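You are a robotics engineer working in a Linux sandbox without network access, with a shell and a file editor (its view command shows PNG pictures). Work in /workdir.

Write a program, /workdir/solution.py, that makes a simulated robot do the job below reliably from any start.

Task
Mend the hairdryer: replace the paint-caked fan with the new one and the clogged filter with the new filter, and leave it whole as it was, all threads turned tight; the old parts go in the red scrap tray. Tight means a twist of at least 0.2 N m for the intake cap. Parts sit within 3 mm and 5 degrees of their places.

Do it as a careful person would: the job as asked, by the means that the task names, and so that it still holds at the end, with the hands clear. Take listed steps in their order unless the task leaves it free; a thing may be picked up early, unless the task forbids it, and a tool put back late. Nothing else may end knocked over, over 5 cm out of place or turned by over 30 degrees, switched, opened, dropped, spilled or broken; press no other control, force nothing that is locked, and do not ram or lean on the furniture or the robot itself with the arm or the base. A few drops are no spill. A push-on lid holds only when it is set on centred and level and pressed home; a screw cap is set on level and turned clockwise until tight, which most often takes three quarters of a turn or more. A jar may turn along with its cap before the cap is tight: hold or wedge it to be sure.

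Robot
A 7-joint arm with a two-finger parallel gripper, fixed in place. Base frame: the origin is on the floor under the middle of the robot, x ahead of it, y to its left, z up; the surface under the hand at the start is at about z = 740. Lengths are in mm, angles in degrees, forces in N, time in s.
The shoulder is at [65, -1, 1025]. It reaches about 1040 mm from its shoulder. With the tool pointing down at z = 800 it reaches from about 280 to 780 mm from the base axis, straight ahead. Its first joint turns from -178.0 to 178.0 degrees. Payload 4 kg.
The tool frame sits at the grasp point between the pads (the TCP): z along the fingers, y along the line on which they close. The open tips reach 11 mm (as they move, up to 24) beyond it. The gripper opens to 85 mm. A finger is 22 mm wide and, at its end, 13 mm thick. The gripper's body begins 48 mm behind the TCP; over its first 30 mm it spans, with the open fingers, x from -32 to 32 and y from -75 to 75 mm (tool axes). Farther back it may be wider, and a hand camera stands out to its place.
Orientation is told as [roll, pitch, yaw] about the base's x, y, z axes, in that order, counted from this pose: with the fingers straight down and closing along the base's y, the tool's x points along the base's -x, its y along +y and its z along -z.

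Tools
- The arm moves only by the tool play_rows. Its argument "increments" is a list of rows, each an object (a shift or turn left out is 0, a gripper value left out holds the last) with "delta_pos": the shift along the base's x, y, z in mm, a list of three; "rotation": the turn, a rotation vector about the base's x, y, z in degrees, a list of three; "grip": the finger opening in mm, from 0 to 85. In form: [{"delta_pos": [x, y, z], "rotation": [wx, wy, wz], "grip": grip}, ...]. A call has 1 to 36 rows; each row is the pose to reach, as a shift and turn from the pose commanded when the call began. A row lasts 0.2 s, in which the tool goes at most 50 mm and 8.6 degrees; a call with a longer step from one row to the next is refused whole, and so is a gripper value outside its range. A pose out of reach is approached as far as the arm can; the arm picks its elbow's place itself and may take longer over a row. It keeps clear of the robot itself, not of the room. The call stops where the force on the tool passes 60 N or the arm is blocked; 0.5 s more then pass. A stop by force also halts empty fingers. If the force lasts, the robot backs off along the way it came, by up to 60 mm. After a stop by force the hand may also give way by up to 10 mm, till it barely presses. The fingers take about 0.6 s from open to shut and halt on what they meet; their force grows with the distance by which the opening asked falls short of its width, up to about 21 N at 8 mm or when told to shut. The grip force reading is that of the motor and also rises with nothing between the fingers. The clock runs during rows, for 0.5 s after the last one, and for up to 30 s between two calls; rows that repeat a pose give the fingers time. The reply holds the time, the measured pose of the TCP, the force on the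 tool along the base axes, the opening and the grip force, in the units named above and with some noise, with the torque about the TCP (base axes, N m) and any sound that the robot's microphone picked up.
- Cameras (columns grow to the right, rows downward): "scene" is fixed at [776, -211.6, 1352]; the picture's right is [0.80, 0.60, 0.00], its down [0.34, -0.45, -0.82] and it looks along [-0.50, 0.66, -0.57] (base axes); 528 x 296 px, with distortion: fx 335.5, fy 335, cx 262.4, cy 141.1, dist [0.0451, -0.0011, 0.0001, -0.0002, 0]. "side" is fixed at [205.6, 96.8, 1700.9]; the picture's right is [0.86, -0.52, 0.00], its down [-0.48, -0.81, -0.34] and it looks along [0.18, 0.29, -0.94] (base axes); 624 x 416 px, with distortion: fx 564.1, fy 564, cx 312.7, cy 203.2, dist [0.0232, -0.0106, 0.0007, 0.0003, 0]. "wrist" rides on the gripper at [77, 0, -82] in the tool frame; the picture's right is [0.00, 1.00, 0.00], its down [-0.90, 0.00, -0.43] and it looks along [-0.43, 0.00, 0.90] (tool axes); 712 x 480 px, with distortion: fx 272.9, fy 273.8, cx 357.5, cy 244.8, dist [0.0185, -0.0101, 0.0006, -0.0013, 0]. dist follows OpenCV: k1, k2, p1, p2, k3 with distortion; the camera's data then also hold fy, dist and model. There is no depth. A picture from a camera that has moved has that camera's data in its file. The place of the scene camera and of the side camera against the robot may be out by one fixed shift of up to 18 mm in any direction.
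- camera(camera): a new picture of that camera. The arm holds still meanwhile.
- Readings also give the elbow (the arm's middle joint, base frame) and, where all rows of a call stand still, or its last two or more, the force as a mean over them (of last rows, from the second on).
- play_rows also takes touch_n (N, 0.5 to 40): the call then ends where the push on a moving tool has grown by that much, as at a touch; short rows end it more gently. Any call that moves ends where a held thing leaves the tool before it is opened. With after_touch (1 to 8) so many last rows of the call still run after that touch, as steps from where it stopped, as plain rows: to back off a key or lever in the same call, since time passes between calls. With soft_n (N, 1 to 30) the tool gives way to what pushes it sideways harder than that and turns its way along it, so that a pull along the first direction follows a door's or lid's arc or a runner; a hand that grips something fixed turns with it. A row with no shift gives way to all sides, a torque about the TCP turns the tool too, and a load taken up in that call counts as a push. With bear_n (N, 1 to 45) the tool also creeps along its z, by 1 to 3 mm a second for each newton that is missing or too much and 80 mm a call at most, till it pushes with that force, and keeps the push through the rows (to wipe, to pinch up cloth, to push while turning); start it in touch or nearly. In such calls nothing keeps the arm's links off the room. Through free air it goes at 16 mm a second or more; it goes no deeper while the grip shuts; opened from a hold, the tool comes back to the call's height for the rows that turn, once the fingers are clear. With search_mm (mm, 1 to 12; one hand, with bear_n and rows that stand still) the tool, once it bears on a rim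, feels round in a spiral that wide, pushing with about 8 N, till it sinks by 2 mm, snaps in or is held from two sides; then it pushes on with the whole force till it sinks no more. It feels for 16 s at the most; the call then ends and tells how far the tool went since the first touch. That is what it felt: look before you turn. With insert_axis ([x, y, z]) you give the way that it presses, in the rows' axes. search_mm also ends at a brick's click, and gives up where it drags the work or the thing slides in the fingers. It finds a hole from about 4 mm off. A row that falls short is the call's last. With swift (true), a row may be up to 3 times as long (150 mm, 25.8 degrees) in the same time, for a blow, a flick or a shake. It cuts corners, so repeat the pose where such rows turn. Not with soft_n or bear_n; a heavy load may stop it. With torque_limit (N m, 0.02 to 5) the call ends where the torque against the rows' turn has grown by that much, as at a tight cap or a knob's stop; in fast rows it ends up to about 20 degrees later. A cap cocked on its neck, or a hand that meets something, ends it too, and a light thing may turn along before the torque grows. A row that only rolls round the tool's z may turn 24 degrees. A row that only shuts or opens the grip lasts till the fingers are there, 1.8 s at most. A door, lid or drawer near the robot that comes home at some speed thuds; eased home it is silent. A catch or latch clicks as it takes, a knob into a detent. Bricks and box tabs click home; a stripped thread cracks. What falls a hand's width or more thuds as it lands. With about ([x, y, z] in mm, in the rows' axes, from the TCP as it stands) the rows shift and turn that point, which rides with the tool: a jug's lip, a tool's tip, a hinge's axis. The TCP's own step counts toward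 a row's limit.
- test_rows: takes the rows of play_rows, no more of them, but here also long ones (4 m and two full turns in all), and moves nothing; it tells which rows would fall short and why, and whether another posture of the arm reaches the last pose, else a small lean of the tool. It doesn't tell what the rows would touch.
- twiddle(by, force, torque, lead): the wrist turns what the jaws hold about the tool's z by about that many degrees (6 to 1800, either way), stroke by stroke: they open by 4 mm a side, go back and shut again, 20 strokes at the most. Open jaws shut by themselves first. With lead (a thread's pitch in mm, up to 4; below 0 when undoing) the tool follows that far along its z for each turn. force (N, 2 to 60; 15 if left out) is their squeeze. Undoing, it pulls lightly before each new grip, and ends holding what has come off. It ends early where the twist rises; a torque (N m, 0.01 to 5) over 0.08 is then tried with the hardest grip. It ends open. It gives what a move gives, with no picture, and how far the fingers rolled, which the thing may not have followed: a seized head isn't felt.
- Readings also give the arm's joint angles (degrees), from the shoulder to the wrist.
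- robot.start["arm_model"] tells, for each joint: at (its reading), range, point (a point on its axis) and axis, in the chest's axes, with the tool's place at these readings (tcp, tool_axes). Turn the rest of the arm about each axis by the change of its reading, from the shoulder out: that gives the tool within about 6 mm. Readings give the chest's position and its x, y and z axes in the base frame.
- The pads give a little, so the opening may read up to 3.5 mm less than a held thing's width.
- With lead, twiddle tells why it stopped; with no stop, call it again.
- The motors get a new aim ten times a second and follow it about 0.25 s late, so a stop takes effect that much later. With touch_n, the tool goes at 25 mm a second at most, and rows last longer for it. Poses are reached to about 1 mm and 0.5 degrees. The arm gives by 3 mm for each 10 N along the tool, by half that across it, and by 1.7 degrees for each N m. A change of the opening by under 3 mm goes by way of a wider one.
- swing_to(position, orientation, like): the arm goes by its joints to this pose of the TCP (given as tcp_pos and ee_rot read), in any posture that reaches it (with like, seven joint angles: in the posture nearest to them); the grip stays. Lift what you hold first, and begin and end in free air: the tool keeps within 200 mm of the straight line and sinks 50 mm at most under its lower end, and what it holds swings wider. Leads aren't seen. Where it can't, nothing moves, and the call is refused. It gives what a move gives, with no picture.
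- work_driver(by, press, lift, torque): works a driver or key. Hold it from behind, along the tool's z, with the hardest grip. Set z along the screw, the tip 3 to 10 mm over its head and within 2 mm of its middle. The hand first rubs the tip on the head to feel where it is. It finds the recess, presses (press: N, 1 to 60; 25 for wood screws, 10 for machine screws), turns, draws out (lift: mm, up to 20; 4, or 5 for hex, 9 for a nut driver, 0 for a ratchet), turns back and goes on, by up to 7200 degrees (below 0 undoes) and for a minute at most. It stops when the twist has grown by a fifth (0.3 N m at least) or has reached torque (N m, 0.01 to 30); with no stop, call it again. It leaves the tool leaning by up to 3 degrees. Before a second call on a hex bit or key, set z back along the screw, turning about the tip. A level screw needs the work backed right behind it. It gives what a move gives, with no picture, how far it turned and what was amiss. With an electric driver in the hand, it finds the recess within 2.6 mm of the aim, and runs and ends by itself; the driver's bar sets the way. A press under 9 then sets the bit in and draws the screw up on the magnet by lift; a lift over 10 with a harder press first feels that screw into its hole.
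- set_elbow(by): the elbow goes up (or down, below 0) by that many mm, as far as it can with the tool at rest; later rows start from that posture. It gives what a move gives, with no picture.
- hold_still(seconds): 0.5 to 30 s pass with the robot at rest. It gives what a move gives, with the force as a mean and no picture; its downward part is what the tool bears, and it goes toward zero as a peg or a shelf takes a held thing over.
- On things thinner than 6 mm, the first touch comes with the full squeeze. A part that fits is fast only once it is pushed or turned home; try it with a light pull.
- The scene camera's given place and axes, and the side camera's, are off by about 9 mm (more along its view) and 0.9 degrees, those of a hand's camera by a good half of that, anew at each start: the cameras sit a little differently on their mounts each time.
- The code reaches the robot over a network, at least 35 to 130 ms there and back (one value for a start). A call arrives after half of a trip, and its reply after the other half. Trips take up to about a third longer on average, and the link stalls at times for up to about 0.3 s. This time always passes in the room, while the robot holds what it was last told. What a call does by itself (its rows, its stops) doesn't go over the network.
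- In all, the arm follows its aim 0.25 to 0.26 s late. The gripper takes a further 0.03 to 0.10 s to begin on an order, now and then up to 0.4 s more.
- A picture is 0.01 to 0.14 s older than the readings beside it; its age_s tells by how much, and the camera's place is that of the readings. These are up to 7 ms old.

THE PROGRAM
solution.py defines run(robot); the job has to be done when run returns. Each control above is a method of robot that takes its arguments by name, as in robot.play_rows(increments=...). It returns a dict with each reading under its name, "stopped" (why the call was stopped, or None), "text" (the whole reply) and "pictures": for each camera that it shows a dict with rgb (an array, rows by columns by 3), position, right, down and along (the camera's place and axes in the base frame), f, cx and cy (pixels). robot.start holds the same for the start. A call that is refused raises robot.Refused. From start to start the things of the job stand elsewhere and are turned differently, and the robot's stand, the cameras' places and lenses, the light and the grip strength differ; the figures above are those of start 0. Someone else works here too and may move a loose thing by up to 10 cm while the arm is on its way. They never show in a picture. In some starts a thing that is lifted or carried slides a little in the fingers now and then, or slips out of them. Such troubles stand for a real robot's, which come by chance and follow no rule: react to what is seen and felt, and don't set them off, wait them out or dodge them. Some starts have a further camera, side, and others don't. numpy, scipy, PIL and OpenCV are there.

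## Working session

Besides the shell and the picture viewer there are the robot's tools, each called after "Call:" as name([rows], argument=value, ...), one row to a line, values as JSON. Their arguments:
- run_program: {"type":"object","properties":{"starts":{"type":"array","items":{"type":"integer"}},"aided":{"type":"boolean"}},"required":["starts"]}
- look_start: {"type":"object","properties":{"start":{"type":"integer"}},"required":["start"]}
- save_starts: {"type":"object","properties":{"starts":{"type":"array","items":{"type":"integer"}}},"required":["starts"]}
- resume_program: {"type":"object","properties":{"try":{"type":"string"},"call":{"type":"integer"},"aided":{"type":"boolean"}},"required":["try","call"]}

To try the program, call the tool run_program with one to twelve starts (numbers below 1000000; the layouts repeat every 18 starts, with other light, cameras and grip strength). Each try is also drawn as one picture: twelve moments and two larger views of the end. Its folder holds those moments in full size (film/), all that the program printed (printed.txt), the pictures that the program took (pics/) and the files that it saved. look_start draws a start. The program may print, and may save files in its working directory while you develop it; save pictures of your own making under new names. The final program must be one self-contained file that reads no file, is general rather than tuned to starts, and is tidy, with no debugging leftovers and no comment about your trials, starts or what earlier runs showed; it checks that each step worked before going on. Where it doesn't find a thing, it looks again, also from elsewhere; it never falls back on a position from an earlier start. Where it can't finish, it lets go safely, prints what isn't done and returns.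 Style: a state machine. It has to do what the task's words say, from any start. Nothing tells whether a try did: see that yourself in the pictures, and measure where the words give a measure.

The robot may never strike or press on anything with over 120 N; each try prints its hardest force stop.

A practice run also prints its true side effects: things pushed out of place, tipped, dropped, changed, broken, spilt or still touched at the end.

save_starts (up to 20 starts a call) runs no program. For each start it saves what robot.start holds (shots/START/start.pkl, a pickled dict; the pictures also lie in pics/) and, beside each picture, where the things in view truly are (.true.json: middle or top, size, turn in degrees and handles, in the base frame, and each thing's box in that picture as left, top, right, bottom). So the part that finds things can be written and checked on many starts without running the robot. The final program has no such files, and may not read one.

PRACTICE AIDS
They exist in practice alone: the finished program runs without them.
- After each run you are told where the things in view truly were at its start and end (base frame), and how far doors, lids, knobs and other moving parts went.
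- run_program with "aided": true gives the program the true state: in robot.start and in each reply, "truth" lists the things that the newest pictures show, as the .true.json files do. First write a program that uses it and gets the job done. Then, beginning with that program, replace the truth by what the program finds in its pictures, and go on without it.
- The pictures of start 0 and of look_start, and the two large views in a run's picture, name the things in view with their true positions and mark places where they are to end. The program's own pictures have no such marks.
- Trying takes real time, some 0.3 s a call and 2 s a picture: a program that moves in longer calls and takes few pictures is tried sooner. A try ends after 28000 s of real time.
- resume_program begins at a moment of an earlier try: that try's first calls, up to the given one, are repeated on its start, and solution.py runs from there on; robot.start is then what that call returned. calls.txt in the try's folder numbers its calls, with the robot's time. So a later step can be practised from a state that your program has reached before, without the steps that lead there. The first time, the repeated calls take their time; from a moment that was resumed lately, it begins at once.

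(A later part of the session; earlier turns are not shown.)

Call:
run_program(starts=[600,601,602,603,604,605,606,607,608,609,610,611])

```text
start 600: the program ran to its end; ended at 342 s after 162 calls; force stops 0; side effects: none; picture: runs/039_start600/film.png
truly, at the start (base frame, mm): new fan middle [219.0, 359.0, 759.0], turned -127.0 degrees; new filter middle [218.0, 444.0, 764.0], turned 136.0 degrees; intake cap middle [344.0, 382.0, 901.0], turned -45.0 degrees; clogged filter middle [344.0, 382.0, 903.0], turned -45.0 degrees; red scrap tray top [501.0, 225.0, 750.0], turned -45.0 degrees; travel hairdryer middle [380.0, 346.0, 833.0], turned -45.0 degrees; iron holder middle [363.0, 363.0, 803.0], turned -45.0 degrees
truly, at the end (base frame, mm): new fan middle [344.0, 381.0, 904.0], turned -105.0 degrees; new filter middle [344.0, 382.0, 903.0], turned 121.0 degrees; intake cap middle [344.0, 381.0, 901.0], turned 63.0 degrees; paint-caked fan middle [522.0, 246.0, 763.0], turned -69.0 degrees; clogged filter middle [480.0, 204.0, 768.0], turned -67.0 degrees; red scrap tray top [501.0, 225.0, 750.0], turned -45.0 degrees; scrap tray middle [501.0, 225.0, 757.0], turned -45.0 degrees; travel hairdryer middle [380.0, 345.0, 833.0], turned -45.0 degrees; iron holder middle [363.0, 362.0, 803.0], turned -45.0 degrees; repair board middle [366.0, 359.0, 743.0], turned -45.0 degrees
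The dryer has its new fan and filter, its cap is tight, and the old parts lie in the tray.

start 601: the program ran to its end; ended at 355 s after 168 calls; force stops 0; side effects: none; picture: runs/039_start601/film.png
truly, at the start (base frame, mm): new fan middle [146.0, 441.0, 759.0], turned -9.0 degrees; new filter middle [272.0, 530.0, 764.0], turned -150.0 degrees; intake cap middle [309.0, 417.0, 901.0], turned -45.0 degrees; clogged filter middle [309.0, 417.0, 903.0], turned -45.0 degrees; red scrap tray top [465.0, 260.0, 750.0], turned -45.0 degrees; travel hairdryer middle [345.0, 381.0, 833.0], turned -45.0 degrees; iron holder middle [327.0, 398.0, 803.0], turned -45.0 degrees; repair board middle [331.0, 395.0, 743.0], turned -45.0 degrees
truly, at the end (base frame, mm): new fan middle [309.0, 417.0, 904.0], turned 16.0 degrees; new filter middle [308.0, 417.0, 903.0], turned -149.0 degrees; intake cap middle [308.0, 417.0, 901.0], turned -58.0 degrees; paint-caked fan middle [488.0, 281.0, 763.0], turned -85.0 degrees; clogged filter middle [445.0, 239.0, 768.0], turned -85.0 degrees; red scrap tray top [465.0, 260.0, 750.0], turned -45.0 degrees; scrap tray middle [465.0, 260.0, 757.0], turned -45.0 degrees; travel hairdryer middle [345.0, 381.0, 833.0], turned -44.0 degrees; iron holder middle [327.0, 398.0, 803.0], turned -45.0 degrees; repair board middle [331.0, 395.0, 743.0], turned -45.0 degrees; hairdryer leaflet middle [505.0, 593.0, 873.0], turned -41.0 degrees
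The dryer has its new fan and filter, its cap is tight, and the old parts lie in the tray.

start 602: the program ran to its end; ended at 332 s after 169 calls; force stops 0; side effects: none; picture: runs/039_start602/film.png
truly, at the start (base frame, mm): new fan middle [245.0, 411.0, 759.0], turned -52.0 degrees; new filter middle [174.0, 458.0, 764.0], turned -63.0 degrees; intake cap middle [344.0, 452.0, 901.0], turned -45.0 degrees; clogged filter middle [344.0, 452.0, 903.0], turned -45.0 degrees; red scrap tray top [501.0, 296.0, 750.0], turned -45.0 degrees; travel hairdryer middle [380.0, 416.0, 833.0], turned -45.0 degrees; iron holder middle [363.0, 433.0, 803.0], turned -45.0 degrees; repair board middle [366.0, 430.0, 743.0], turned -45.0 degrees
truly, at the end (base frame, mm): new fan middle [345.0, 452.0, 904.0], turned -44.0 degrees; new filter middle [344.0, 452.0, 903.0], turned -78.0 degrees; intake cap middle [344.0, 452.0, 901.0], turned 75.0 degrees; paint-caked fan middle [522.0, 316.0, 763.0], turned -69.0 degrees; clogged filter middle [480.0, 273.0, 768.0], turned -85.0 degrees; red scrap tray top [501.0, 296.0, 750.0], turned -45.0 degrees; scrap tray middle [501.0, 296.0, 757.0], turned -45.0 degrees; travel hairdryer middle [381.0, 417.0, 833.0], turned -44.0 degrees; iron holder middle [363.0, 433.0, 803.0], turned -45.0 degrees; repair board middle [366.0, 430.0, 743.0], turned -45.0 degrees; hairdryer leaflet middle [618.0, 600.0, 873.0], turned -40.0 degrees
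The dryer has its new fan and filter, its cap is tight, and the old parts lie in the tray.

start 603: the program ran to its end; ended at 345 s after 166 calls; force stops 0; side effects: none; picture: runs/039_start603/film.png
truly, at the start (base frame, mm): new fan middle [381.0, 561.0, 759.0], turned 156.0 degrees; new filter middle [296.0, 484.0, 764.0], turned -1.0 degrees; intake cap middle [415.0, 452.0, 901.0], turned -45.0 degrees; clogged filter middle [415.0, 452.0, 903.0], turned -45.0 degrees; red scrap tray top [571.0, 296.0, 750.0], turned -45.0 degrees; travel hairdryer middle [451.0, 416.0, 833.0], turned -45.0 degrees
truly, at the end (base frame, mm): new fan middle [416.0, 453.0, 904.0], turned 135.0 degrees; new filter middle [416.0, 453.0, 903.0], turned -17.0 degrees; intake cap middle [416.0, 453.0, 901.0], turned 75.0 degrees; paint-caked fan middle [550.0, 273.0, 763.0], turned -69.0 degrees; clogged filter middle [594.0, 315.0, 768.0], turned -70.0 degrees; red scrap tray top [571.0, 295.0, 750.0], turned -45.0 degrees; scrap tray middle [571.0, 295.0, 757.0], turned -45.0 degrees; travel hairdryer middle [451.0, 416.0, 833.0], turned -45.0 degrees; iron holder middle [434.0, 433.0, 803.0], turned -45.0 degrees; repair board middle [437.0, 430.0, 743.0], turned -45.0 degrees; hairdryer leaflet middle [622.0, 671.0, 873.0], turned -36.0 degrees
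The dryer has its new fan and filter, its cap is tight, and the old parts lie in the tray.

start 604: the program ran to its end; ended at 421 s after 199 calls; force stops 0; side effects: none; picture: runs/039_start604/film.png
truly, at the start (base frame, mm): new fan middle [268.0, 467.0, 759.0], turned 145.0 degrees; new filter middle [282.0, 543.0, 762.0], turned -51.0 degrees; intake cap middle [450.0, 346.0, 901.0], turned -45.0 degrees; clogged filter middle [450.0, 346.0, 903.0], turned -45.0 degrees; red scrap tray top [607.0, 189.0, 750.0], turned -45.0 degrees; travel hairdryer middle [486.0, 310.0, 833.0], turned -45.0 degrees
truly, at the end (base frame, mm): new fan middle [450.0, 345.0, 904.0], turned 76.0 degrees; new filter middle [450.0, 346.0, 903.0], turned -79.0 degrees; intake cap middle [450.0, 346.0, 901.0], turned 47.0 degrees; paint-caked fan middle [628.0, 210.0, 763.0], turned -70.0 degrees; clogged filter middle [584.0, 168.0, 768.0], turned -55.0 degrees; red scrap tray top [607.0, 189.0, 750.0], turned -45.0 degrees; scrap tray middle [607.0, 189.0, 757.0], turned -45.0 degrees; travel hairdryer middle [486.0, 310.0, 833.0], turned -44.0 degrees; iron holder middle [469.0, 327.0, 803.0], turned -45.0 degrees; repair board middle [472.0, 324.0, 743.0], turned -45.0 degrees; hairdryer leaflet middle [662.0, 502.0, 873.0], turned -39.0 degrees
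Trouble in CARRY: a move was stopped: stopped in row 3: the held thing left the tool; the commanded pose is now the measured one
The dryer has its new fan and filter, its cap is tight, and the old parts lie in the tray.

start 605: the program ran to its end; ended at 320 s after 164 calls; force stops 0; side effects: none; picture: runs/039_start605/film.png
truly, at the start (base frame, mm): new fan middle [211.0, 600.0, 757.0], turned -66.0 degrees; new filter middle [290.0, 622.0, 764.0], turned 83.0 degrees; intake cap middle [450.0, 488.0, 901.0], turned -45.0 degrees; clogged filter middle [450.0, 488.0, 903.0], turned -45.0 degrees; red scrap tray top [607.0, 331.0, 750.0], turned -45.0 degrees; travel hairdryer middle [486.0, 452.0, 833.0], turned -45.0 degrees
truly, at the end (base frame, mm): new fan middle [450.0, 487.0, 904.0], turned -104.0 degrees; new filter middle [450.0, 487.0, 903.0], turned 68.0 degrees; intake cap middle [450.0, 487.0, 901.0], turned -60.0 degrees; paint-caked fan middle [585.0, 309.0, 763.0], turned -89.0 degrees; clogged filter middle [627.0, 351.0, 768.0], turned -130.0 degrees; red scrap tray top [607.0, 331.0, 750.0], turned -45.0 degrees; scrap tray middle [607.0, 331.0, 757.0], turned -45.0 degrees; travel hairdryer middle [486.0, 452.0, 833.0], turned -45.0 degrees; iron holder middle [469.0, 469.0, 803.0], turned -45.0 degrees; repair board middle [472.0, 465.0, 743.0], turned -45.0 degrees; hairdryer leaflet middle [713.0, 620.0, 873.0], turned -45.0 degrees
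The dryer has its new fan and filter, its cap is tight, and the old parts lie in the tray.

start 606: the program ran to its end; ended at 322 s after 163 calls; force stops 0; side effects: none; picture: runs/039_start606/film.png
truly, at the start (base frame, mm): new fan middle [342.0, 651.0, 759.0], turned 142.0 degrees; new filter middle [395.0, 585.0, 764.0], turned -113.0 degrees; intake cap middle [450.0, 488.0, 901.0], turned -45.0 degrees; clogged filter middle [450.0, 488.0, 903.0], turned -45.0 degrees; red scrap tray top [607.0, 331.0, 750.0], turned -45.0 degrees; travel hairdryer middle [486.0, 452.0, 833.0], turned -45.0 degrees
truly, at the end (base frame, mm): new fan middle [451.0, 487.0, 904.0], turned 136.0 degrees; new filter middle [451.0, 488.0, 903.0], turned -131.0 degrees; intake cap middle [451.0, 488.0, 901.0], turned -62.0 degrees; paint-caked fan middle [586.0, 310.0, 763.0], turned -90.0 degrees; clogged filter middle [627.0, 351.0, 768.0], turned -144.0 degrees; red scrap tray top [607.0, 331.0, 750.0], turned -45.0 degrees; scrap tray middle [607.0, 331.0, 757.0], turned -45.0 degrees; travel hairdryer middle [487.0, 452.0, 833.0], turned -45.0 degrees; iron holder middle [469.0, 469.0, 803.0], turned -45.0 degrees; repair board middle [472.0, 465.0, 743.0], turned -45.0 degrees; hairdryer leaflet middle [745.0, 636.0, 873.0], turned -49.0 degrees
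The dryer has its new fan and filter, its cap is tight, and the old parts lie in the tray.

start 607: the program ran to its end; ended at 326 s after 165 calls; force stops 0; side effects: none; picture: runs/039_start607/film.png
truly, at the start (base frame, mm): new fan middle [309.0, 554.0, 757.0], turned -33.0 degrees; new filter middle [446.0, 520.0, 764.0], turned 41.0 degrees; intake cap middle [521.0, 417.0, 901.0], turned -45.0 degrees; clogged filter middle [521.0, 417.0, 903.0], turned -45.0 degrees; red scrap tray top [677.0, 260.0, 750.0], turned -45.0 degrees; travel hairdryer middle [557.0, 381.0, 833.0], turned -45.0 degrees; iron holder middle [540.0, 398.0, 803.0], turned -45.0 degrees
truly, at the end (base frame, mm): new fan middle [521.0, 417.0, 904.0], turned -45.0 degrees; new filter middle [521.0, 417.0, 903.0], turned 26.0 degrees; intake cap middle [521.0, 417.0, 901.0], turned -44.0 degrees; paint-caked fan middle [655.0, 239.0, 763.0], turned -90.0 degrees; clogged filter middle [698.0, 281.0, 768.0], turned -131.0 degrees; red scrap tray top [677.0, 260.0, 750.0], turned -45.0 degrees; scrap tray middle [677.0, 260.0, 757.0], turned -45.0 degrees; travel hairdryer middle [557.0, 381.0, 833.0], turned -44.0 degrees; iron holder middle [539.0, 398.0, 803.0], turned -45.0 degrees; repair board middle [543.0, 395.0, 743.0], turned -45.0 degrees
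The dryer has its new fan and filter, its cap is tight, and the old parts lie in the tray.

start 608: the program ran to its end; ended at 341 s after 164 calls; force stops 0; side effects: none; picture: runs/039_start608/film.png
truly, at the start (base frame, mm): new fan middle [543.0, 378.0, 759.0], turned -55.0 degrees; new filter middle [492.0, 441.0, 764.0], turned 129.0 degrees; intake cap middle [450.0, 346.0, 901.0], turned -45.0 degrees; clogged filter middle [450.0, 346.0, 903.0], turned -45.0 degrees; red scrap tray top [607.0, 189.0, 750.0], turned -45.0 degrees; travel hairdryer middle [486.0, 310.0, 833.0], turned -45.0 degrees; iron holder middle [469.0, 327.0, 803.0], turned -45.0 degrees
truly, at the end (base frame, mm): new fan middle [449.0, 345.0, 904.0], turned -44.0 degrees; new filter middle [450.0, 345.0, 903.0], turned 131.0 degrees; intake cap middle [449.0, 345.0, 901.0], turned 92.0 degrees; paint-caked fan middle [627.0, 211.0, 763.0], turned -70.0 degrees; clogged filter middle [585.0, 168.0, 768.0], turned -70.0 degrees; red scrap tray top [607.0, 189.0, 750.0], turned -45.0 degrees; scrap tray middle [607.0, 189.0, 757.0], turned -45.0 degrees; travel hairdryer middle [486.0, 311.0, 833.0], turned -44.0 degrees; iron holder middle [469.0, 327.0, 803.0], turned -45.0 degrees; repair board middle [472.0, 324.0, 743.0], turned -45.0 degrees; hairdryer leaflet middle [654.0, 569.0, 873.0], turned -45.0 degrees
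The dryer has its new fan and filter, its cap is tight, and the old parts lie in the tray.

start 609: the program ran to its end; ended at 349 s after 169 calls; force stops 0; side effects: none; picture: runs/039_start609/film.png
truly, at the start (base frame, mm): new fan middle [316.0, 392.0, 759.0], turned 139.0 degrees; new filter middle [277.0, 454.0, 764.0], turned -165.0 degrees; intake cap middle [450.0, 417.0, 901.0], turned -45.0 degrees; clogged filter middle [450.0, 417.0, 903.0], turned -45.0 degrees; red scrap tray top [607.0, 260.0, 750.0], turned -45.0 degrees; travel hairdryer middle [486.0, 381.0, 833.0], turned -45.0 degrees
truly, at the end (base frame, mm): new fan middle [451.0, 417.0, 904.0], turned 135.0 degrees; new filter middle [451.0, 418.0, 903.0], turned -180.0 degrees; intake cap middle [451.0, 417.0, 901.0], turned 72.0 degrees; paint-caked fan middle [586.0, 238.0, 763.0], turned -89.0 degrees; clogged filter middle [628.0, 280.0, 768.0], turned -69.0 degrees; red scrap tray top [607.0, 260.0, 750.0], turned -45.0 degrees; scrap tray middle [607.0, 260.0, 757.0], turned -45.0 degrees; travel hairdryer middle [486.0, 381.0, 833.0], turned -45.0 degrees; iron holder middle [469.0, 398.0, 803.0], turned -45.0 degrees; repair board middle [472.0, 395.0, 743.0], turned -45.0 degrees; hairdryer leaflet middle [670.0, 620.0, 873.0], turned -41.0 degrees
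The dryer has its new fan and filter, its cap is tight, and the old parts lie in the tray.

start 610: the program ran to its end; ended at 341 s after 173 calls; force stops 0; side effects: none; picture: runs/039_start610/film.png
truly, at the start (base frame, mm): new fan middle [233.0, 662.0, 759.0], turned -165.0 degrees; new filter middle [325.0, 684.0, 764.0], turned -138.0 degrees; intake cap middle [450.0, 559.0, 901.0], turned -45.0 degrees; clogged filter middle [450.0, 558.0, 903.0], turned -45.0 degrees; red scrap tray top [607.0, 402.0, 750.0], turned -45.0 degrees; travel hairdryer middle [486.0, 522.0, 833.0], turned -45.0 degrees
truly, at the end (base frame, mm): new fan middle [451.0, 559.0, 904.0], turned -168.0 degrees; new filter middle [452.0, 559.0, 903.0], turned -159.0 degrees; intake cap middle [451.0, 559.0, 901.0], turned -33.0 degrees; paint-caked fan middle [586.0, 380.0, 763.0], turned -89.0 degrees; clogged filter middle [629.0, 423.0, 768.0], turned -145.0 degrees; red scrap tray top [607.0, 402.0, 750.0], turned -45.0 degrees; scrap tray middle [607.0, 402.0, 757.0], turned -45.0 degrees; travel hairdryer middle [486.0, 522.0, 833.0], turned -45.0 degrees; iron holder middle [469.0, 539.0, 803.0], turned -45.0 degrees; repair board middle [472.0, 536.0, 743.0], turned -45.0 degrees; hairdryer leaflet middle [609.0, 751.0, 873.0], turned -48.0 degrees
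The dryer has its new fan and filter, its cap is tight, and the old parts lie in the tray.

start 611: the program ran to its end; ended at 334 s after 165 calls; force stops 0; side effects: none; picture: runs/039_start611/film.png
truly, at the start (base frame, mm): new fan middle [294.0, 741.0, 759.0], turned -169.0 degrees; new filter middle [284.0, 621.0, 764.0], turned -108.0 degrees; intake cap middle [344.0, 523.0, 901.0], turned -45.0 degrees; clogged filter middle [344.0, 523.0, 903.0], turned -45.0 degrees; red scrap tray top [501.0, 366.0, 750.0], turned -45.0 degrees; travel hairdryer middle [380.0, 487.0, 833.0], turned -45.0 degrees
truly, at the end (base frame, mm): new fan middle [344.0, 522.0, 904.0], turned -164.0 degrees; new filter middle [344.0, 522.0, 903.0], turned -127.0 degrees; intake cap middle [344.0, 522.0, 901.0], turned 73.0 degrees; paint-caked fan middle [521.0, 387.0, 763.0], turned 35.0 degrees; clogged filter middle [479.0, 345.0, 768.0], turned -85.0 degrees; red scrap tray top [501.0, 366.0, 750.0], turned -45.0 degrees; scrap tray middle [501.0, 366.0, 757.0], turned -45.0 degrees; travel hairdryer middle [381.0, 487.0, 833.0], turned -44.0 degrees; iron holder middle [363.0, 504.0, 803.0], turned -45.0 degrees; repair board middle [366.0, 501.0, 743.0], turned -45.0 degrees
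The dryer has its new fan and filter, its cap is tight, and the old parts lie in the tray.
```

View /workdir/runs/039_start604/film.png

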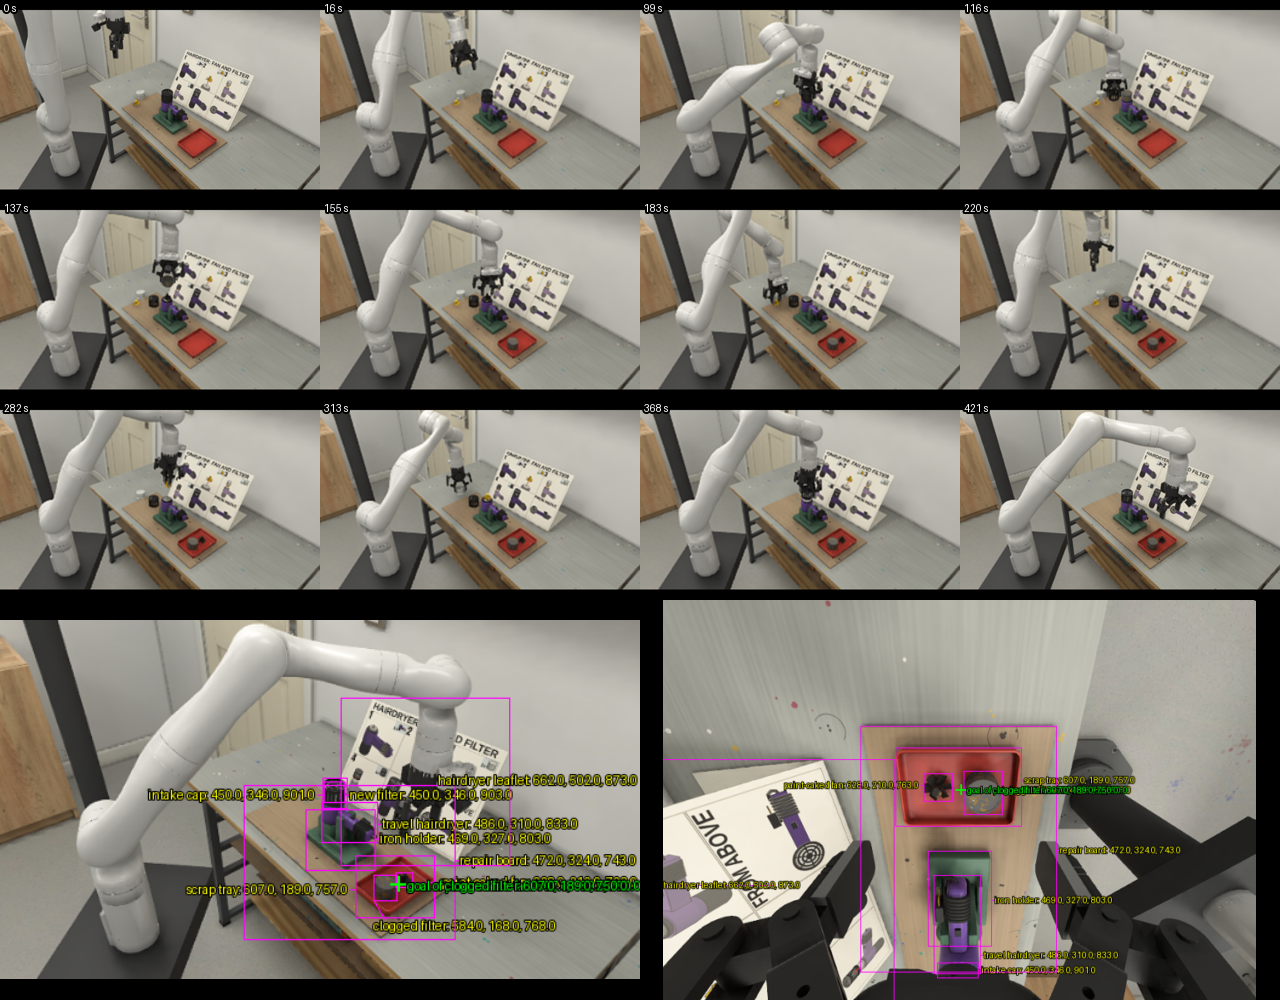

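```bash
cd /workdir; cmp solution.py dev/final_v4.py && echo final; ls runs/039_start604/pics | grep png | tr '\n' ' '; grep -c twiddle runs/039_start6*/calls.txt; grep -h -i "torque asked" -r runs/038_start5*/log.txt | cut -c1-330 | head -12
```

```text
final
000_scene.png 000_side.png 000_wrist.png 002_wrist.png 004_wrist.png 007_wrist.png 009_wrist.png 012_wrist.png 014_wrist.png 017_wrist.png 032_wrist.png 040_wrist.png 043_wrist.png 055_wrist.png 062_wrist.png 065_wrist.png 074_wrist.png 081_wrist.png 085_wrist.png 088_wrist.png 092_wrist.png 102_wrist.png 107_wrist.png 111_wrist.png 116_wrist.png 120_wrist.png 123_wrist.png 126_wrist.png 132_wrist.png 138_wrist.png 148_wrist.png 151_wrist.png 153_wrist.png 156_wrist.png 160_wrist.png 166_wrist.png 172_wrist.png 182_wrist.png 185_wrist.png 187_wrist.png 190_wrist.png 193_wrist.png 199_wrist.png 205_wrist.png 217_wrist.png 222_wrist.png 225_wrist.png runs/039_start600/calls.txt:2
runs/039_start601/calls.txt:2
runs/039_start602/calls.txt:2
runs/039_start603/calls.txt:2
runs/039_start604/calls.txt:2
runs/039_start605/calls.txt:2
runs/039_start606/calls.txt:2
runs/039_start607/calls.txt:2
runs/039_start608/calls.txt:2
runs/039_start609/calls.txt:2
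runs/039_start610/calls.txt:2
runs/039_start611/calls.txt:2
164 twid {'by': 900, 'lead': 3.0, 'torque': 0.32, 'force': 20} t=316.9 p=[343.9, 452.9, 906.6] r=[-0.3, -3.1, 132.2] F=[-0.31, 0.07, 0.14] w=71.5 j4=81.6 j7=-95.6 fingers rolled: 532.0 | strokes: 5 | stopped: the twist at the wrist rose to the torque asked for
156 twid {'by': 900, 'lead': 3.0, 'torque': 0.32, 'force': 20} t=316.1 p=[414.5, 452.0, 905.1] r=[-0.8, -0.9, 162.3] F=[-0.07, -0.08, 0.29] w=72.1 j4=70.7 j7=-66.7 fingers rolled: 535.0 | strokes: 5 | stopped: the twist at the wrist rose to the torque asked for
173 twid {'by': 900, 'lead': 3.0, 'torque': 0.32, 'force': 20} t=374.9 p=[450.6, 348.2, 907.1] r=[1.5, -0.3, 82.9] F=[0.05, -0.06, 0.03] w=72.0 j4=82.2 j7=-125.5 fingers rolled: 612.0 | strokes: 6 | stopped: the twist at the wrist rose to the torque asked for
165 twid {'by': 900, 'lead': 3.0, 'torque': 0.32, 'force': 20} t=342.3 p=[450.2, 488.3, 905.7] r=[-1.4, -0.2, -121.1] F=[-0.11, 0.17, -0.14] w=71.8 j4=54.1 j7=3.9 fingers rolled: 519.0 | strokes: 6 | stopped: the twist at the wrist rose to the torque asked for
149 twid {'by': 900, 'lead': 3.0, 'torque': 0.32, 'force': 20} t=303.1 p=[448.3, 488.0, 905.0] r=[-1.1, -1.2, 162.9] F=[-0.42, -0.08, 0.22] w=71.6 j4=56.9 j7=-64.5 fingers rolled: 526.0 | strokes: 5 | stopped: the twist at the wrist rose to the torque asked for
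151 twid {'by': 900, 'lead': 3.0, 'torque': 0.32, 'force': 20} t=303.0 p=[521.7, 418.2, 904.5] r=[1.4, -2.0, 132.0] F=[0.02, -0.31, 0.1] w=71.0 j4=53.8 j7=-83.8 fingers rolled: 532.0 | strokes: 5 | stopped: the twist at the wrist rose to the torque asked for
160 twid {'by': 900, 'lead': 3.0, 'torque': 0.32, 'force': 20} t=317.7 p=[450.7, 345.6, 906.0] r=[1.5, -2.0, 88.0] F=[0.13, 0.04, 0.13] w=72.6 j4=84.0 j7=-118.1 fingers rolled: 512.0 | strokes: 5 | stopped: the twist at the wrist rose to the torque asked for
175 twid {'by': 900, 'lead': 3.0, 'torque': 0.32, 'force': 20} t=373.6 p=[449.9, 417.1, 903.3] r=[-2.2, -1.0, 179.8] F=[-0.33, -0.04, 0.26] w=71.3 j4=72.4 j7=-45.8 fingers rolled: 530.0 | strokes: 5 | stopped: the twist at the wrist rose to the torque asked for
163 twid {'by': 900, 'lead': 3.0, 'torque': 0.32, 'force': 20} t=323.1 p=[450.7, 558.0, 906.9] r=[-0.3, -1.7, 128.9] F=[-0.33, -0.06, 0.03] w=70.6 j4=34.4 j7=-102.0 fingers rolled: 502.0 | strokes: 5 | stopped: the twist at the wrist rose to the torque asked for
168 twid {'by': 900, 'lead': 3.0, 'torque': 0.32, 'force': 20} t=321.8 p=[345.3, 523.2, 905.3] r=[-0.2, -1.5, 161.1] F=[-0.02, -0.48, -0.01] w=71.6 j4=64.2 j7=-74.4 fingers rolled: 516.0 | strokes: 5 | stopped: the twist at the wrist rose to the torque asked for
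158 twid {'by': 900, 'lead': 3.0, 'torque': 0.32, 'force': 20} t=320.1 p=[380.1, 346.6, 905.9] r=[-1.4, -1.1, -152.7] F=[-0.12, -0.22, 0.05] w=71.5 j4=93.1 j7=-17.0 fingers rolled: 529.0 | strokes: 6 | stopped: the twist at the wrist rose to the torque asked for
410 twid {'by': 900, 'lead': 3.0, 'torque': 0.32, 'force': 20} t=1078.3 p=[486.5, 522.7, 905.4] r=[-1.4, -1.6, -178.7] F=[-0.46, 0.05, -0.07] w=72.1 j4=35.5 j7=-48.2 fingers rolled: 536.0 | strokes: 5 | stopped: the twist at the wrist rose to the torque asked for
```

Call:
run_program(starts=[612,613,614,615,616,617,618,619,620,621,622,623])

```text
start 612: the program ran to its end; ended at 397 s after 180 calls; force stops 0; side effects: none; picture: runs/040_start612/film.png
truly, at the start (base frame, mm): new fan middle [325.0, 561.0, 759.0], turned -1.0 degrees; new filter middle [195.0, 518.0, 762.0], turned -135.0 degrees; intake cap middle [379.0, 346.0, 901.0], turned -45.0 degrees; clogged filter middle [379.0, 346.0, 903.0], turned -45.0 degrees; red scrap tray top [536.0, 189.0, 750.0], turned -45.0 degrees; travel hairdryer middle [415.0, 310.0, 833.0], turned -45.0 degrees; iron holder middle [398.0, 327.0, 803.0], turned -45.0 degrees; repair board middle [402.0, 324.0, 743.0], turned -45.0 degrees
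truly, at the end (base frame, mm): new fan middle [379.0, 345.0, 904.0], turned 15.0 degrees; new filter middle [379.0, 345.0, 903.0], turned -165.0 degrees; intake cap middle [379.0, 346.0, 901.0], turned -47.0 degrees; paint-caked fan middle [516.0, 169.0, 763.0], turned -70.0 degrees; clogged filter middle [558.0, 211.0, 768.0], turned -68.0 degrees; red scrap tray top [536.0, 189.0, 750.0], turned -45.0 degrees; scrap tray middle [536.0, 189.0, 757.0], turned -45.0 degrees; travel hairdryer middle [415.0, 310.0, 833.0], turned -45.0 degrees; iron holder middle [398.0, 327.0, 803.0], turned -46.0 degrees; repair board middle [402.0, 324.0, 743.0], turned -45.0 degrees; hairdryer leaflet middle [566.0, 572.0, 873.0], turned -38.0 degrees
The dryer has its new fan and filter, its cap is tight, and the old parts lie in the tray.

start 613: the program ran to its end; ended at 350 s after 167 calls; force stops 0; side effects: none; picture: runs/040_start613/film.png
truly, at the start (base frame, mm): new fan middle [291.0, 556.0, 759.0], turned -154.0 degrees; new filter middle [443.0, 726.0, 764.0], turned -57.0 degrees; intake cap middle [485.0, 523.0, 901.0], turned -45.0 degrees; clogged filter middle [485.0, 523.0, 903.0], turned -45.0 degrees; red scrap tray top [642.0, 366.0, 750.0], turned -45.0 degrees
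truly, at the end (base frame, mm): new fan middle [486.0, 523.0, 904.0], turned -163.0 degrees; new filter middle [486.0, 523.0, 903.0], turned -86.0 degrees; intake cap middle [486.0, 523.0, 901.0], turned -59.0 degrees; paint-caked fan middle [663.0, 388.0, 763.0], turned -40.0 degrees; clogged filter middle [620.0, 346.0, 768.0], turned 151.0 degrees; red scrap tray top [642.0, 366.0, 750.0], turned -45.0 degrees; scrap tray middle [642.0, 366.0, 757.0], turned -45.0 degrees; travel hairdryer middle [522.0, 487.0, 833.0], turned -45.0 degrees; iron holder middle [504.0, 504.0, 803.0], turned -45.0 degrees; repair board middle [508.0, 501.0, 743.0], turned -45.0 degrees
The dryer has its new fan and filter, its cap is tight, and the old parts lie in the tray.

start 614: the program ran to its end; ended at 399 s after 183 calls; force stops 0; side effects: none; picture: runs/040_start614/film.png
truly, at the start (base frame, mm): new fan middle [187.0, 465.0, 759.0], turned 53.0 degrees; new filter middle [260.0, 595.0, 764.0], turned -61.0 degrees; intake cap middle [309.0, 488.0, 901.0], turned -45.0 degrees; clogged filter middle [309.0, 488.0, 903.0], turned -45.0 degrees; red scrap tray top [465.0, 331.0, 750.0], turned -45.0 degrees
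truly, at the end (base frame, mm): new fan middle [308.0, 487.0, 904.0], turned 16.0 degrees; new filter middle [308.0, 487.0, 903.0], turned -76.0 degrees; intake cap middle [308.0, 487.0, 901.0], turned 69.0 degrees; paint-caked fan middle [443.0, 311.0, 763.0], turned -89.0 degrees; clogged filter middle [484.0, 354.0, 768.0], turned -145.0 degrees; red scrap tray top [465.0, 331.0, 750.0], turned -45.0 degrees; scrap tray middle [465.0, 331.0, 757.0], turned -45.0 degrees; travel hairdryer middle [345.0, 452.0, 833.0], turned -44.0 degrees; iron holder middle [327.0, 469.0, 803.0], turned -45.0 degrees; repair board middle [331.0, 465.0, 743.0], turned -45.0 degrees; hairdryer leaflet middle [510.0, 684.0, 873.0], turned -51.0 degrees
Trouble in SET_DOWN: the intake cap has left the fingers
The dryer has its new fan and filter, its cap is tight, and the old parts lie in the tray.

start 615: the program ran to its end; ended at 339 s after 156 calls; force stops 0; side effects: none; picture: runs/040_start615/film.png
truly, at the start (base frame, mm): new fan middle [250.0, 424.0, 759.0], turned -125.0 degrees; new filter middle [232.0, 571.0, 764.0], turned -11.0 degrees; intake cap middle [344.0, 452.0, 901.0], turned -45.0 degrees; clogged filter middle [344.0, 452.0, 903.0], turned -45.0 degrees; red scrap tray top [501.0, 296.0, 750.0], turned -45.0 degrees; travel hairdryer middle [380.0, 416.0, 833.0], turned -45.0 degrees
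truly, at the end (base frame, mm): new fan middle [344.0, 452.0, 904.0], turned -107.0 degrees; new filter middle [344.0, 452.0, 903.0], turned -30.0 degrees; intake cap middle [344.0, 452.0, 901.0], turned 88.0 degrees; paint-caked fan middle [522.0, 316.0, 763.0], turned -70.0 degrees; clogged filter middle [480.0, 273.0, 768.0], turned -88.0 degrees; red scrap tray top [501.0, 296.0, 750.0], turned -45.0 degrees; scrap tray middle [501.0, 296.0, 757.0], turned -45.0 degrees; travel hairdryer middle [380.0, 417.0, 833.0], turned -44.0 degrees; iron holder middle [363.0, 433.0, 803.0], turned -45.0 degrees; repair board middle [366.0, 430.0, 743.0], turned -45.0 degrees; hairdryer leaflet middle [522.0, 629.0, 873.0], turned -49.0 degrees
The dryer has its new fan and filter, its cap is tight, and the old parts lie in the tray.

start 616: the program ran to its end; ended at 330 s after 162 calls; force stops 0; side effects: none; picture: runs/040_start616/film.png
truly, at the start (base frame, mm): new fan middle [223.0, 354.0, 759.0], turned 101.0 degrees; new filter middle [204.0, 587.0, 764.0], turned 114.0 degrees; intake cap middle [309.0, 417.0, 901.0], turned -45.0 degrees; clogged filter middle [309.0, 417.0, 903.0], turned -45.0 degrees; red scrap tray top [465.0, 260.0, 750.0], turned -45.0 degrees; travel hairdryer middle [345.0, 381.0, 833.0], turned -45.0 degrees; iron holder middle [327.0, 398.0, 803.0], turned -45.0 degrees; repair board middle [331.0, 395.0, 743.0], turned -45.0 degrees; scrap tray middle [465.0, 260.0, 757.0], turned -45.0 degrees; hairdryer leaflet middle [526.0, 632.0, 873.0], turned -39.0 degrees
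truly, at the end (base frame, mm): new fan middle [308.0, 417.0, 903.0], turned 136.0 degrees; new filter middle [308.0, 417.0, 903.0], turned 100.0 degrees; intake cap middle [308.0, 417.0, 901.0], turned 75.0 degrees; paint-caked fan middle [487.0, 280.0, 763.0], turned -85.0 degrees; clogged filter middle [446.0, 237.0, 768.0], turned -84.0 degrees; red scrap tray top [465.0, 260.0, 750.0], turned -45.0 degrees; scrap tray middle [465.0, 260.0, 757.0], turned -45.0 degrees; travel hairdryer middle [345.0, 381.0, 833.0], turned -44.0 degrees; iron holder middle [327.0, 398.0, 803.0], turned -45.0 degrees; repair board middle [331.0, 395.0, 743.0], turned -45.0 degrees; hairdryer leaflet middle [526.0, 632.0, 873.0], turned -39.0 degrees
The dryer has its new fan and filter, its cap is tight, and the old parts lie in the tray.

start 617: the program ran to its end; ended at 347 s after 169 calls; force stops 0; side effects: none; picture: runs/040_start617/film.png
truly, at the start (base frame, mm): new fan middle [155.0, 471.0, 757.0], turned -82.0 degrees; new filter middle [349.0, 477.0, 764.0], turned -87.0 degrees; intake cap middle [379.0, 346.0, 901.0], turned -45.0 degrees; clogged filter middle [379.0, 346.0, 903.0], turned -45.0 degrees; red scrap tray top [536.0, 189.0, 750.0], turned -45.0 degrees; travel hairdryer middle [415.0, 310.0, 833.0], turned -45.0 degrees; iron holder middle [398.0, 327.0, 803.0], turned -45.0 degrees
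truly, at the end (base frame, mm): new fan middle [380.0, 346.0, 904.0], turned -105.0 degrees; new filter middle [380.0, 346.0, 903.0], turned -101.0 degrees; intake cap middle [380.0, 346.0, 901.0], turned 46.0 degrees; paint-caked fan middle [508.0, 161.0, 763.0], turned -90.0 degrees; clogged filter middle [558.0, 210.0, 768.0], turned -69.0 degrees; red scrap tray top [536.0, 189.0, 750.0], turned -45.0 degrees; scrap tray middle [536.0, 189.0, 757.0], turned -45.0 degrees; travel hairdryer middle [416.0, 310.0, 833.0], turned -44.0 degrees; iron holder middle [398.0, 327.0, 803.0], turned -45.0 degrees; repair board middle [402.0, 324.0, 743.0], turned -45.0 degrees; hairdryer leaflet middle [640.0, 498.0, 873.0], turned -56.0 degrees
The dryer has its new fan and filter, its cap is tight, and the old parts lie in the tray.

start 618: the program ran to its end; ended at 330 s after 169 calls; force stops 0; side effects: none; picture: runs/040_start618/film.png
truly, at the start (base frame, mm): new fan middle [219.0, 359.0, 759.0], turned -127.0 degrees; new filter middle [218.0, 444.0, 764.0], turned 136.0 degrees; intake cap middle [344.0, 382.0, 901.0], turned -45.0 degrees; clogged filter middle [344.0, 382.0, 903.0], turned -45.0 degrees; red scrap tray top [501.0, 225.0, 750.0], turned -45.0 degrees; travel hairdryer middle [380.0, 346.0, 833.0], turned -45.0 degrees; scrap tray middle [501.0, 225.0, 757.0], turned -45.0 degrees; iron holder middle [363.0, 363.0, 803.0], turned -45.0 degrees; repair board middle [366.0, 359.0, 743.0], turned -45.0 degrees
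truly, at the end (base frame, mm): new fan middle [344.0, 381.0, 904.0], turned -105.0 degrees; new filter middle [344.0, 381.0, 903.0], turned 135.0 degrees; intake cap middle [344.0, 381.0, 901.0], turned 75.0 degrees; paint-caked fan middle [523.0, 245.0, 763.0], turned -69.0 degrees; clogged filter middle [480.0, 204.0, 768.0], turned -70.0 degrees; red scrap tray top [501.0, 225.0, 750.0], turned -45.0 degrees; scrap tray middle [501.0, 225.0, 757.0], turned -45.0 degrees; travel hairdryer middle [380.0, 346.0, 833.0], turned -45.0 degrees; iron holder middle [363.0, 363.0, 803.0], turned -45.0 degrees; repair board middle [366.0, 359.0, 743.0], turned -45.0 degrees
The dryer has its new fan and filter, its cap is tight, and the old parts lie in the tray.

start 619: the program ran to its end; ended at 359 s after 185 calls; force stops 0; side effects: none; picture: runs/040_start619/film.png
truly, at the start (base frame, mm): new fan middle [146.0, 441.0, 759.0], turned -9.0 degrees; new filter middle [272.0, 530.0, 764.0], turned -150.0 degrees; intake cap middle [309.0, 417.0, 901.0], turned -45.0 degrees; clogged filter middle [309.0, 417.0, 903.0], turned -45.0 degrees; red scrap tray top [465.0, 260.0, 750.0], turned -45.0 degrees
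truly, at the end (base frame, mm): new fan middle [310.0, 416.0, 904.0], turned 14.0 degrees; new filter middle [309.0, 416.0, 903.0], turned -171.0 degrees; intake cap middle [309.0, 417.0, 901.0], turned 68.0 degrees; paint-caked fan middle [486.0, 281.0, 763.0], turned -85.0 degrees; clogged filter middle [445.0, 238.0, 768.0], turned -85.0 degrees; red scrap tray top [465.0, 260.0, 750.0], turned -45.0 degrees; scrap tray middle [465.0, 260.0, 757.0], turned -45.0 degrees; travel hairdryer middle [344.0, 380.0, 833.0], turned -46.0 degrees; iron holder middle [327.0, 397.0, 803.0], turned -47.0 degrees; repair board middle [331.0, 394.0, 743.0], turned -45.0 degrees; hairdryer leaflet middle [505.0, 593.0, 873.0], turned -41.0 degrees
The dryer has its new fan and filter, its cap is tight, and the old parts lie in the tray.

start 620: the program ran to its end; ended at 339 s after 171 calls; force stops 0; side effects: none; picture: runs/040_start620/film.png
truly, at the start (base frame, mm): new fan middle [245.0, 411.0, 759.0], turned -52.0 degrees; new filter middle [174.0, 458.0, 764.0], turned -63.0 degrees; intake cap middle [344.0, 452.0, 901.0], turned -45.0 degrees; clogged filter middle [344.0, 452.0, 903.0], turned -45.0 degrees; red scrap tray top [501.0, 296.0, 750.0], turned -45.0 degrees; scrap tray middle [501.0, 296.0, 757.0], turned -45.0 degrees; travel hairdryer middle [380.0, 416.0, 833.0], turned -45.0 degrees
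truly, at the end (base frame, mm): new fan middle [344.0, 452.0, 904.0], turned -44.0 degrees; new filter middle [344.0, 452.0, 903.0], turned -76.0 degrees; intake cap middle [344.0, 452.0, 901.0], turned 61.0 degrees; paint-caked fan middle [522.0, 317.0, 763.0], turned -70.0 degrees; clogged filter middle [480.0, 275.0, 768.0], turned -84.0 degrees; red scrap tray top [501.0, 296.0, 750.0], turned -45.0 degrees; scrap tray middle [501.0, 296.0, 757.0], turned -45.0 degrees; travel hairdryer middle [380.0, 417.0, 833.0], turned -44.0 degrees; iron holder middle [363.0, 433.0, 803.0], turned -45.0 degrees; repair board middle [366.0, 430.0, 743.0], turned -45.0 degrees; hairdryer leaflet middle [618.0, 600.0, 873.0], turned -40.0 degrees
The dryer has its new fan and filter, its cap is tight, and the old parts lie in the tray.

start 621: the program ran to its end; ended at 371 s after 190 calls; force stops 0; side effects: none; picture: runs/040_start621/film.png
truly, at the start (base frame, mm): new fan middle [381.0, 561.0, 759.0], turned 156.0 degrees; new filter middle [296.0, 484.0, 764.0], turned -1.0 degrees; intake cap middle [415.0, 452.0, 901.0], turned -45.0 degrees; clogged filter middle [415.0, 452.0, 903.0], turned -45.0 degrees; red scrap tray top [571.0, 296.0, 750.0], turned -45.0 degrees
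truly, at the end (base frame, mm): new fan middle [415.0, 452.0, 904.0], turned 135.0 degrees; new filter middle [416.0, 452.0, 903.0], turned -15.0 degrees; intake cap middle [415.0, 452.0, 901.0], turned 77.0 degrees; paint-caked fan middle [594.0, 316.0, 763.0], turned -70.0 degrees; clogged filter middle [551.0, 274.0, 768.0], turned -70.0 degrees; red scrap tray top [571.0, 296.0, 750.0], turned -45.0 degrees; scrap tray middle [571.0, 296.0, 757.0], turned -45.0 degrees; travel hairdryer middle [451.0, 416.0, 833.0], turned -44.0 degrees; iron holder middle [434.0, 433.0, 803.0], turned -45.0 degrees; repair board middle [437.0, 430.0, 743.0], turned -45.0 degrees; hairdryer leaflet middle [622.0, 671.0, 873.0], turned -36.0 degrees
The dryer has its new fan and filter, its cap is tight, and the old parts lie in the tray.

start 622: the program ran to its end; ended at 324 s after 151 calls; force stops 0; side effects: none; picture: runs/040_start622/film.png
truly, at the start (base frame, mm): new fan middle [268.0, 467.0, 759.0], turned 145.0 degrees; new filter middle [282.0, 543.0, 762.0], turned -51.0 degrees; intake cap middle [450.0, 346.0, 901.0], turned -45.0 degrees; clogged filter middle [450.0, 346.0, 903.0], turned -45.0 degrees; red scrap tray top [607.0, 189.0, 750.0], turned -45.0 degrees; travel hairdryer middle [486.0, 310.0, 833.0], turned -45.0 degrees; iron holder middle [469.0, 327.0, 803.0], turned -45.0 degrees; repair board middle [472.0, 324.0, 743.0], turned -45.0 degrees; scrap tray middle [607.0, 189.0, 757.0], turned -45.0 degrees
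truly, at the end (base frame, mm): new fan middle [451.0, 346.0, 904.0], turned 135.0 degrees; new filter middle [450.0, 346.0, 903.0], turned -82.0 degrees; intake cap middle [450.0, 346.0, 901.0], turned 59.0 degrees; paint-caked fan middle [586.0, 168.0, 763.0], turned -90.0 degrees; clogged filter middle [628.0, 209.0, 768.0], turned -55.0 degrees; red scrap tray top [607.0, 189.0, 750.0], turned -45.0 degrees; scrap tray middle [607.0, 189.0, 757.0], turned -45.0 degrees; travel hairdryer middle [485.0, 309.0, 833.0], turned -46.0 degrees; iron holder middle [468.0, 326.0, 803.0], turned -46.0 degrees; repair board middle [472.0, 324.0, 743.0], turned -45.0 degrees; hairdryer leaflet middle [662.0, 502.0, 873.0], turned -39.0 degrees
The dryer has its new fan and filter, its cap is tight, and the old parts lie in the tray.

start 623: the program ran to its end; ended at 321 s after 162 calls; force stops 0; side effects: none; picture: runs/040_start623/film.png
truly, at the start (base frame, mm): new fan middle [211.0, 600.0, 757.0], turned -66.0 degrees; new filter middle [290.0, 622.0, 764.0], turned 83.0 degrees; intake cap middle [450.0, 488.0, 901.0], turned -45.0 degrees; clogged filter middle [450.0, 488.0, 903.0], turned -45.0 degrees; red scrap tray top [607.0, 331.0, 750.0], turned -45.0 degrees
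truly, at the end (base frame, mm): new fan middle [450.0, 487.0, 904.0], turned -105.0 degrees; new filter middle [451.0, 487.0, 903.0], turned 67.0 degrees; intake cap middle [450.0, 487.0, 901.0], turned -30.0 degrees; paint-caked fan middle [585.0, 310.0, 763.0], turned -89.0 degrees; clogged filter middle [628.0, 351.0, 768.0], turned -145.0 degrees; red scrap tray top [607.0, 331.0, 750.0], turned -45.0 degrees; scrap tray middle [607.0, 331.0, 757.0], turned -45.0 degrees; travel hairdryer middle [486.0, 452.0, 833.0], turned -44.0 degrees; iron holder middle [469.0, 469.0, 803.0], turned -45.0 degrees; repair board middle [472.0, 465.0, 743.0], turned -45.0 degrees; hairdryer leaflet middle [713.0, 620.0, 873.0], turned -45.0 degrees
The dryer has its new fan and filter, its cap is tight, and the old parts lie in the tray.
```

View /workdir/runs/040_start614/film.png

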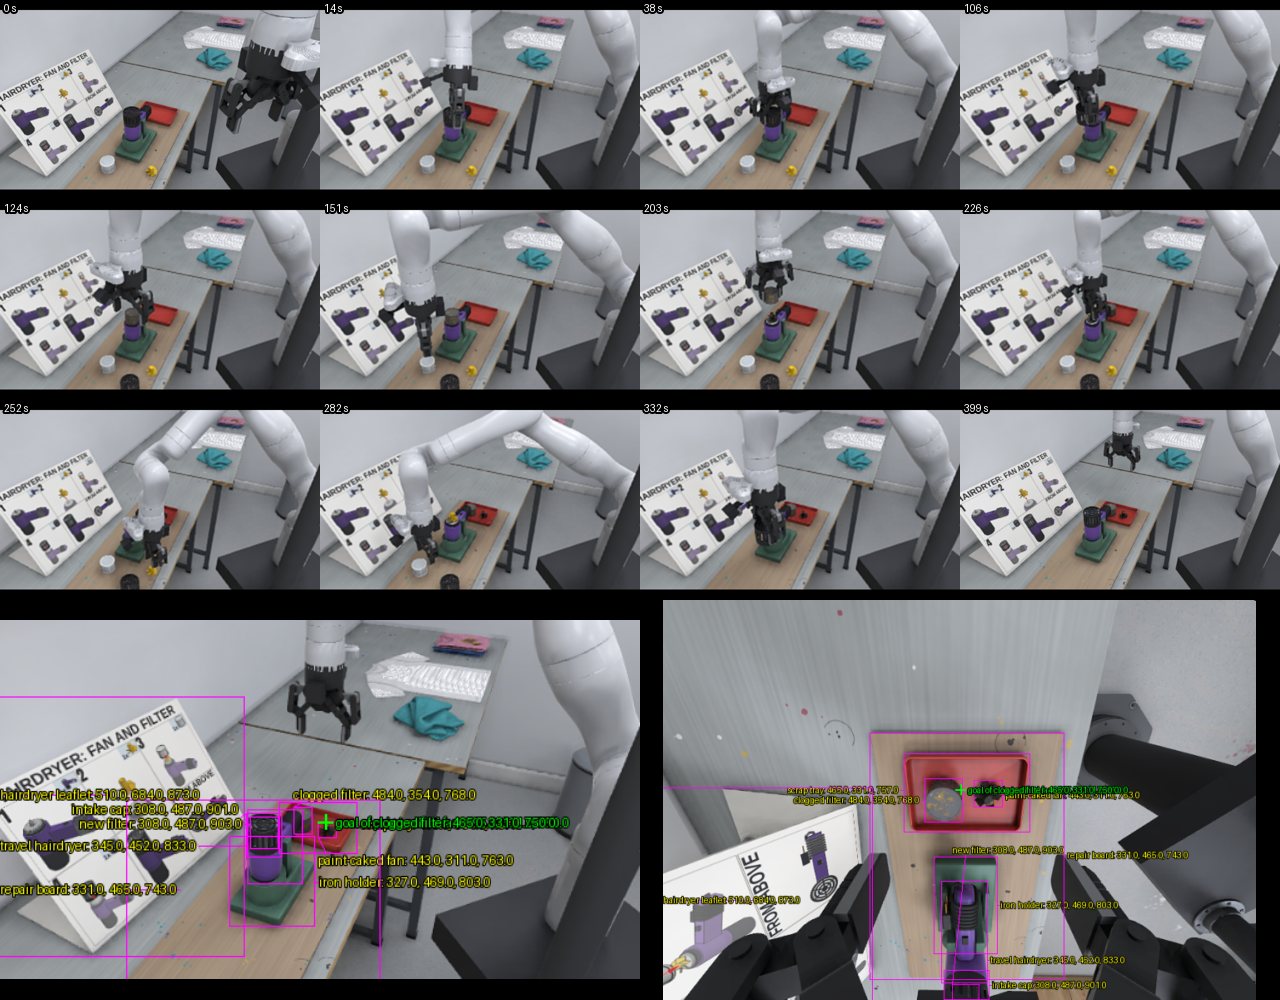

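```bash
cd /workdir; cmp solution.py dev/final_v4.py && cmp solution.py runs/040_start623/solution.py && echo "final build in place"; python -m pyflakes solution.py 2>&1 | head; grep -n -i "open(\|truth\|pickle\|debug\|trial\|sleep" solution.py; grep -n "#" solution.py | cut -c1-170; grep -h Trouble runs/039_*/printed.txt runs/040_*/printed.txt
```

```text
final build in place
python3.13: No module named pyflakes
22:# ---------------------------------------------------------------- geometry
123:# ---------------------------------------------------------------- the arm
299:# ---------------------------------------------------------------- pictures
364:# ---------------------------------------------------------------- the hand camera's mount
431:# ---------------------------------------------------------------- fitting shapes to edges
519:    score: float        # the share of the shape's edges that the pictures show
520:    count: int          # how many places on its edges were in sight
572:# ---------------------------------------------------------------- the things and their measures
576:DRYER_HEIGHT = 154.2            # from the board to the middle of the cap, with the dryer in its holder
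579:RELEASE = 10.0                  # how much wider than a part the fingers open to let it go
580:MOST_LEAN = 48.0                # of the tool, from pointing straight down
581:CAMERA_PLACE = (77, 0, -82)     # in the tool's frame
582:SURE, SURE_AT_FIRST_SIGHT = 0.42, 0.48      # the least scores of fits that are believed
583:CLEAR = 0.62                                # the score beyond which no better fit is sought
585:SEATING_TWISTS = (0, 0, 0, 12, -12, 24, -24, 0)     # one for each try at fitting a part; they matter to the fan alone
652:# The dryer's frame lies in the middle of its screwed-on cap, with x along the handle.
666:    width: float        # where the fingers close on it when it stands
667:    hold: float         # height of that place
668:    depth: float        # how far beyond the TCP that place lies
669:    girth: float        # where the fingers close on it when it has fallen over
670:    waist: float        # height of that place
671:    lying: float        # its tilt when it lies on its side
672:    seat: float         # height of its frame in the dryer's when it is fitted
673:    slack: float        # how far over its seat it may seem to be when it is fitted
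674:    entry: float        # how far over its seat it first can meet the dryer
675:    thread: float = 0   # how far over its seat its thread may hold it up
688:           seat=2.3, slack=2.6, entry=13, spin_step=60)     # its shaft has six sides
712:    colour: tuple           # how it stands out from the bench, as weights of the logarithms of red, green and blue
713:    top_shows: object = None    # tells its top from its foot, where its outline doesn't
715:    pose: Frame = None      # where it was last seen; None while it is held or lost
752:# ---------------------------------------------------------------- searching pictures
883:# ---------------------------------------------------------------- the hand's camera
916:# ---------------------------------------------------------------- what is known of the bench
930:        self.parts = [self.cap, self.new_filter, self.old_filter, self.new_fan, self.old_fan]   # outermost first
943:    # -- where things are
1003:    # -- keeping that up to date from pictures; each method tells whether it saw its thing
1129:# ---------------------------------------------------------------- choosing the hand's poses
1136:    width: float = 0.0      # of what the fingers are to close on
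1210:# ---------------------------------------------------------------- the state machine
1216:# Hand poses round the holder: to the right, away from the robot, height over the table, wrist turn, lean to the right.
1222:MOST_TROUBLES, MOST_STATES = 7, 120     # for each part
1234:        self.part = self.place = None       # the step at hand: which part is to go where
1235:        self.held = None                    # the part's frame in the tool's, while the fingers have it
1236:        self.was_fallen = False             # whether it had fallen over when they took it
1237:        self.width = 0.0                    # the fingers' opening on it
1238:        self.aside = self.twists = None     # against its measured seat, for the next tries at fitting it
1239:        self.hover = None                   # the tool's pose with the part just over that seat
1258:    # -- moving and looking
1317:    # -- the part at hand
1381:    # -- states
Trouble in CARRY: a move was stopped: stopped in row 3: the held thing left the tool; the commanded pose is now the measured one
Trouble in SET_DOWN: the intake cap has left the fingers
```

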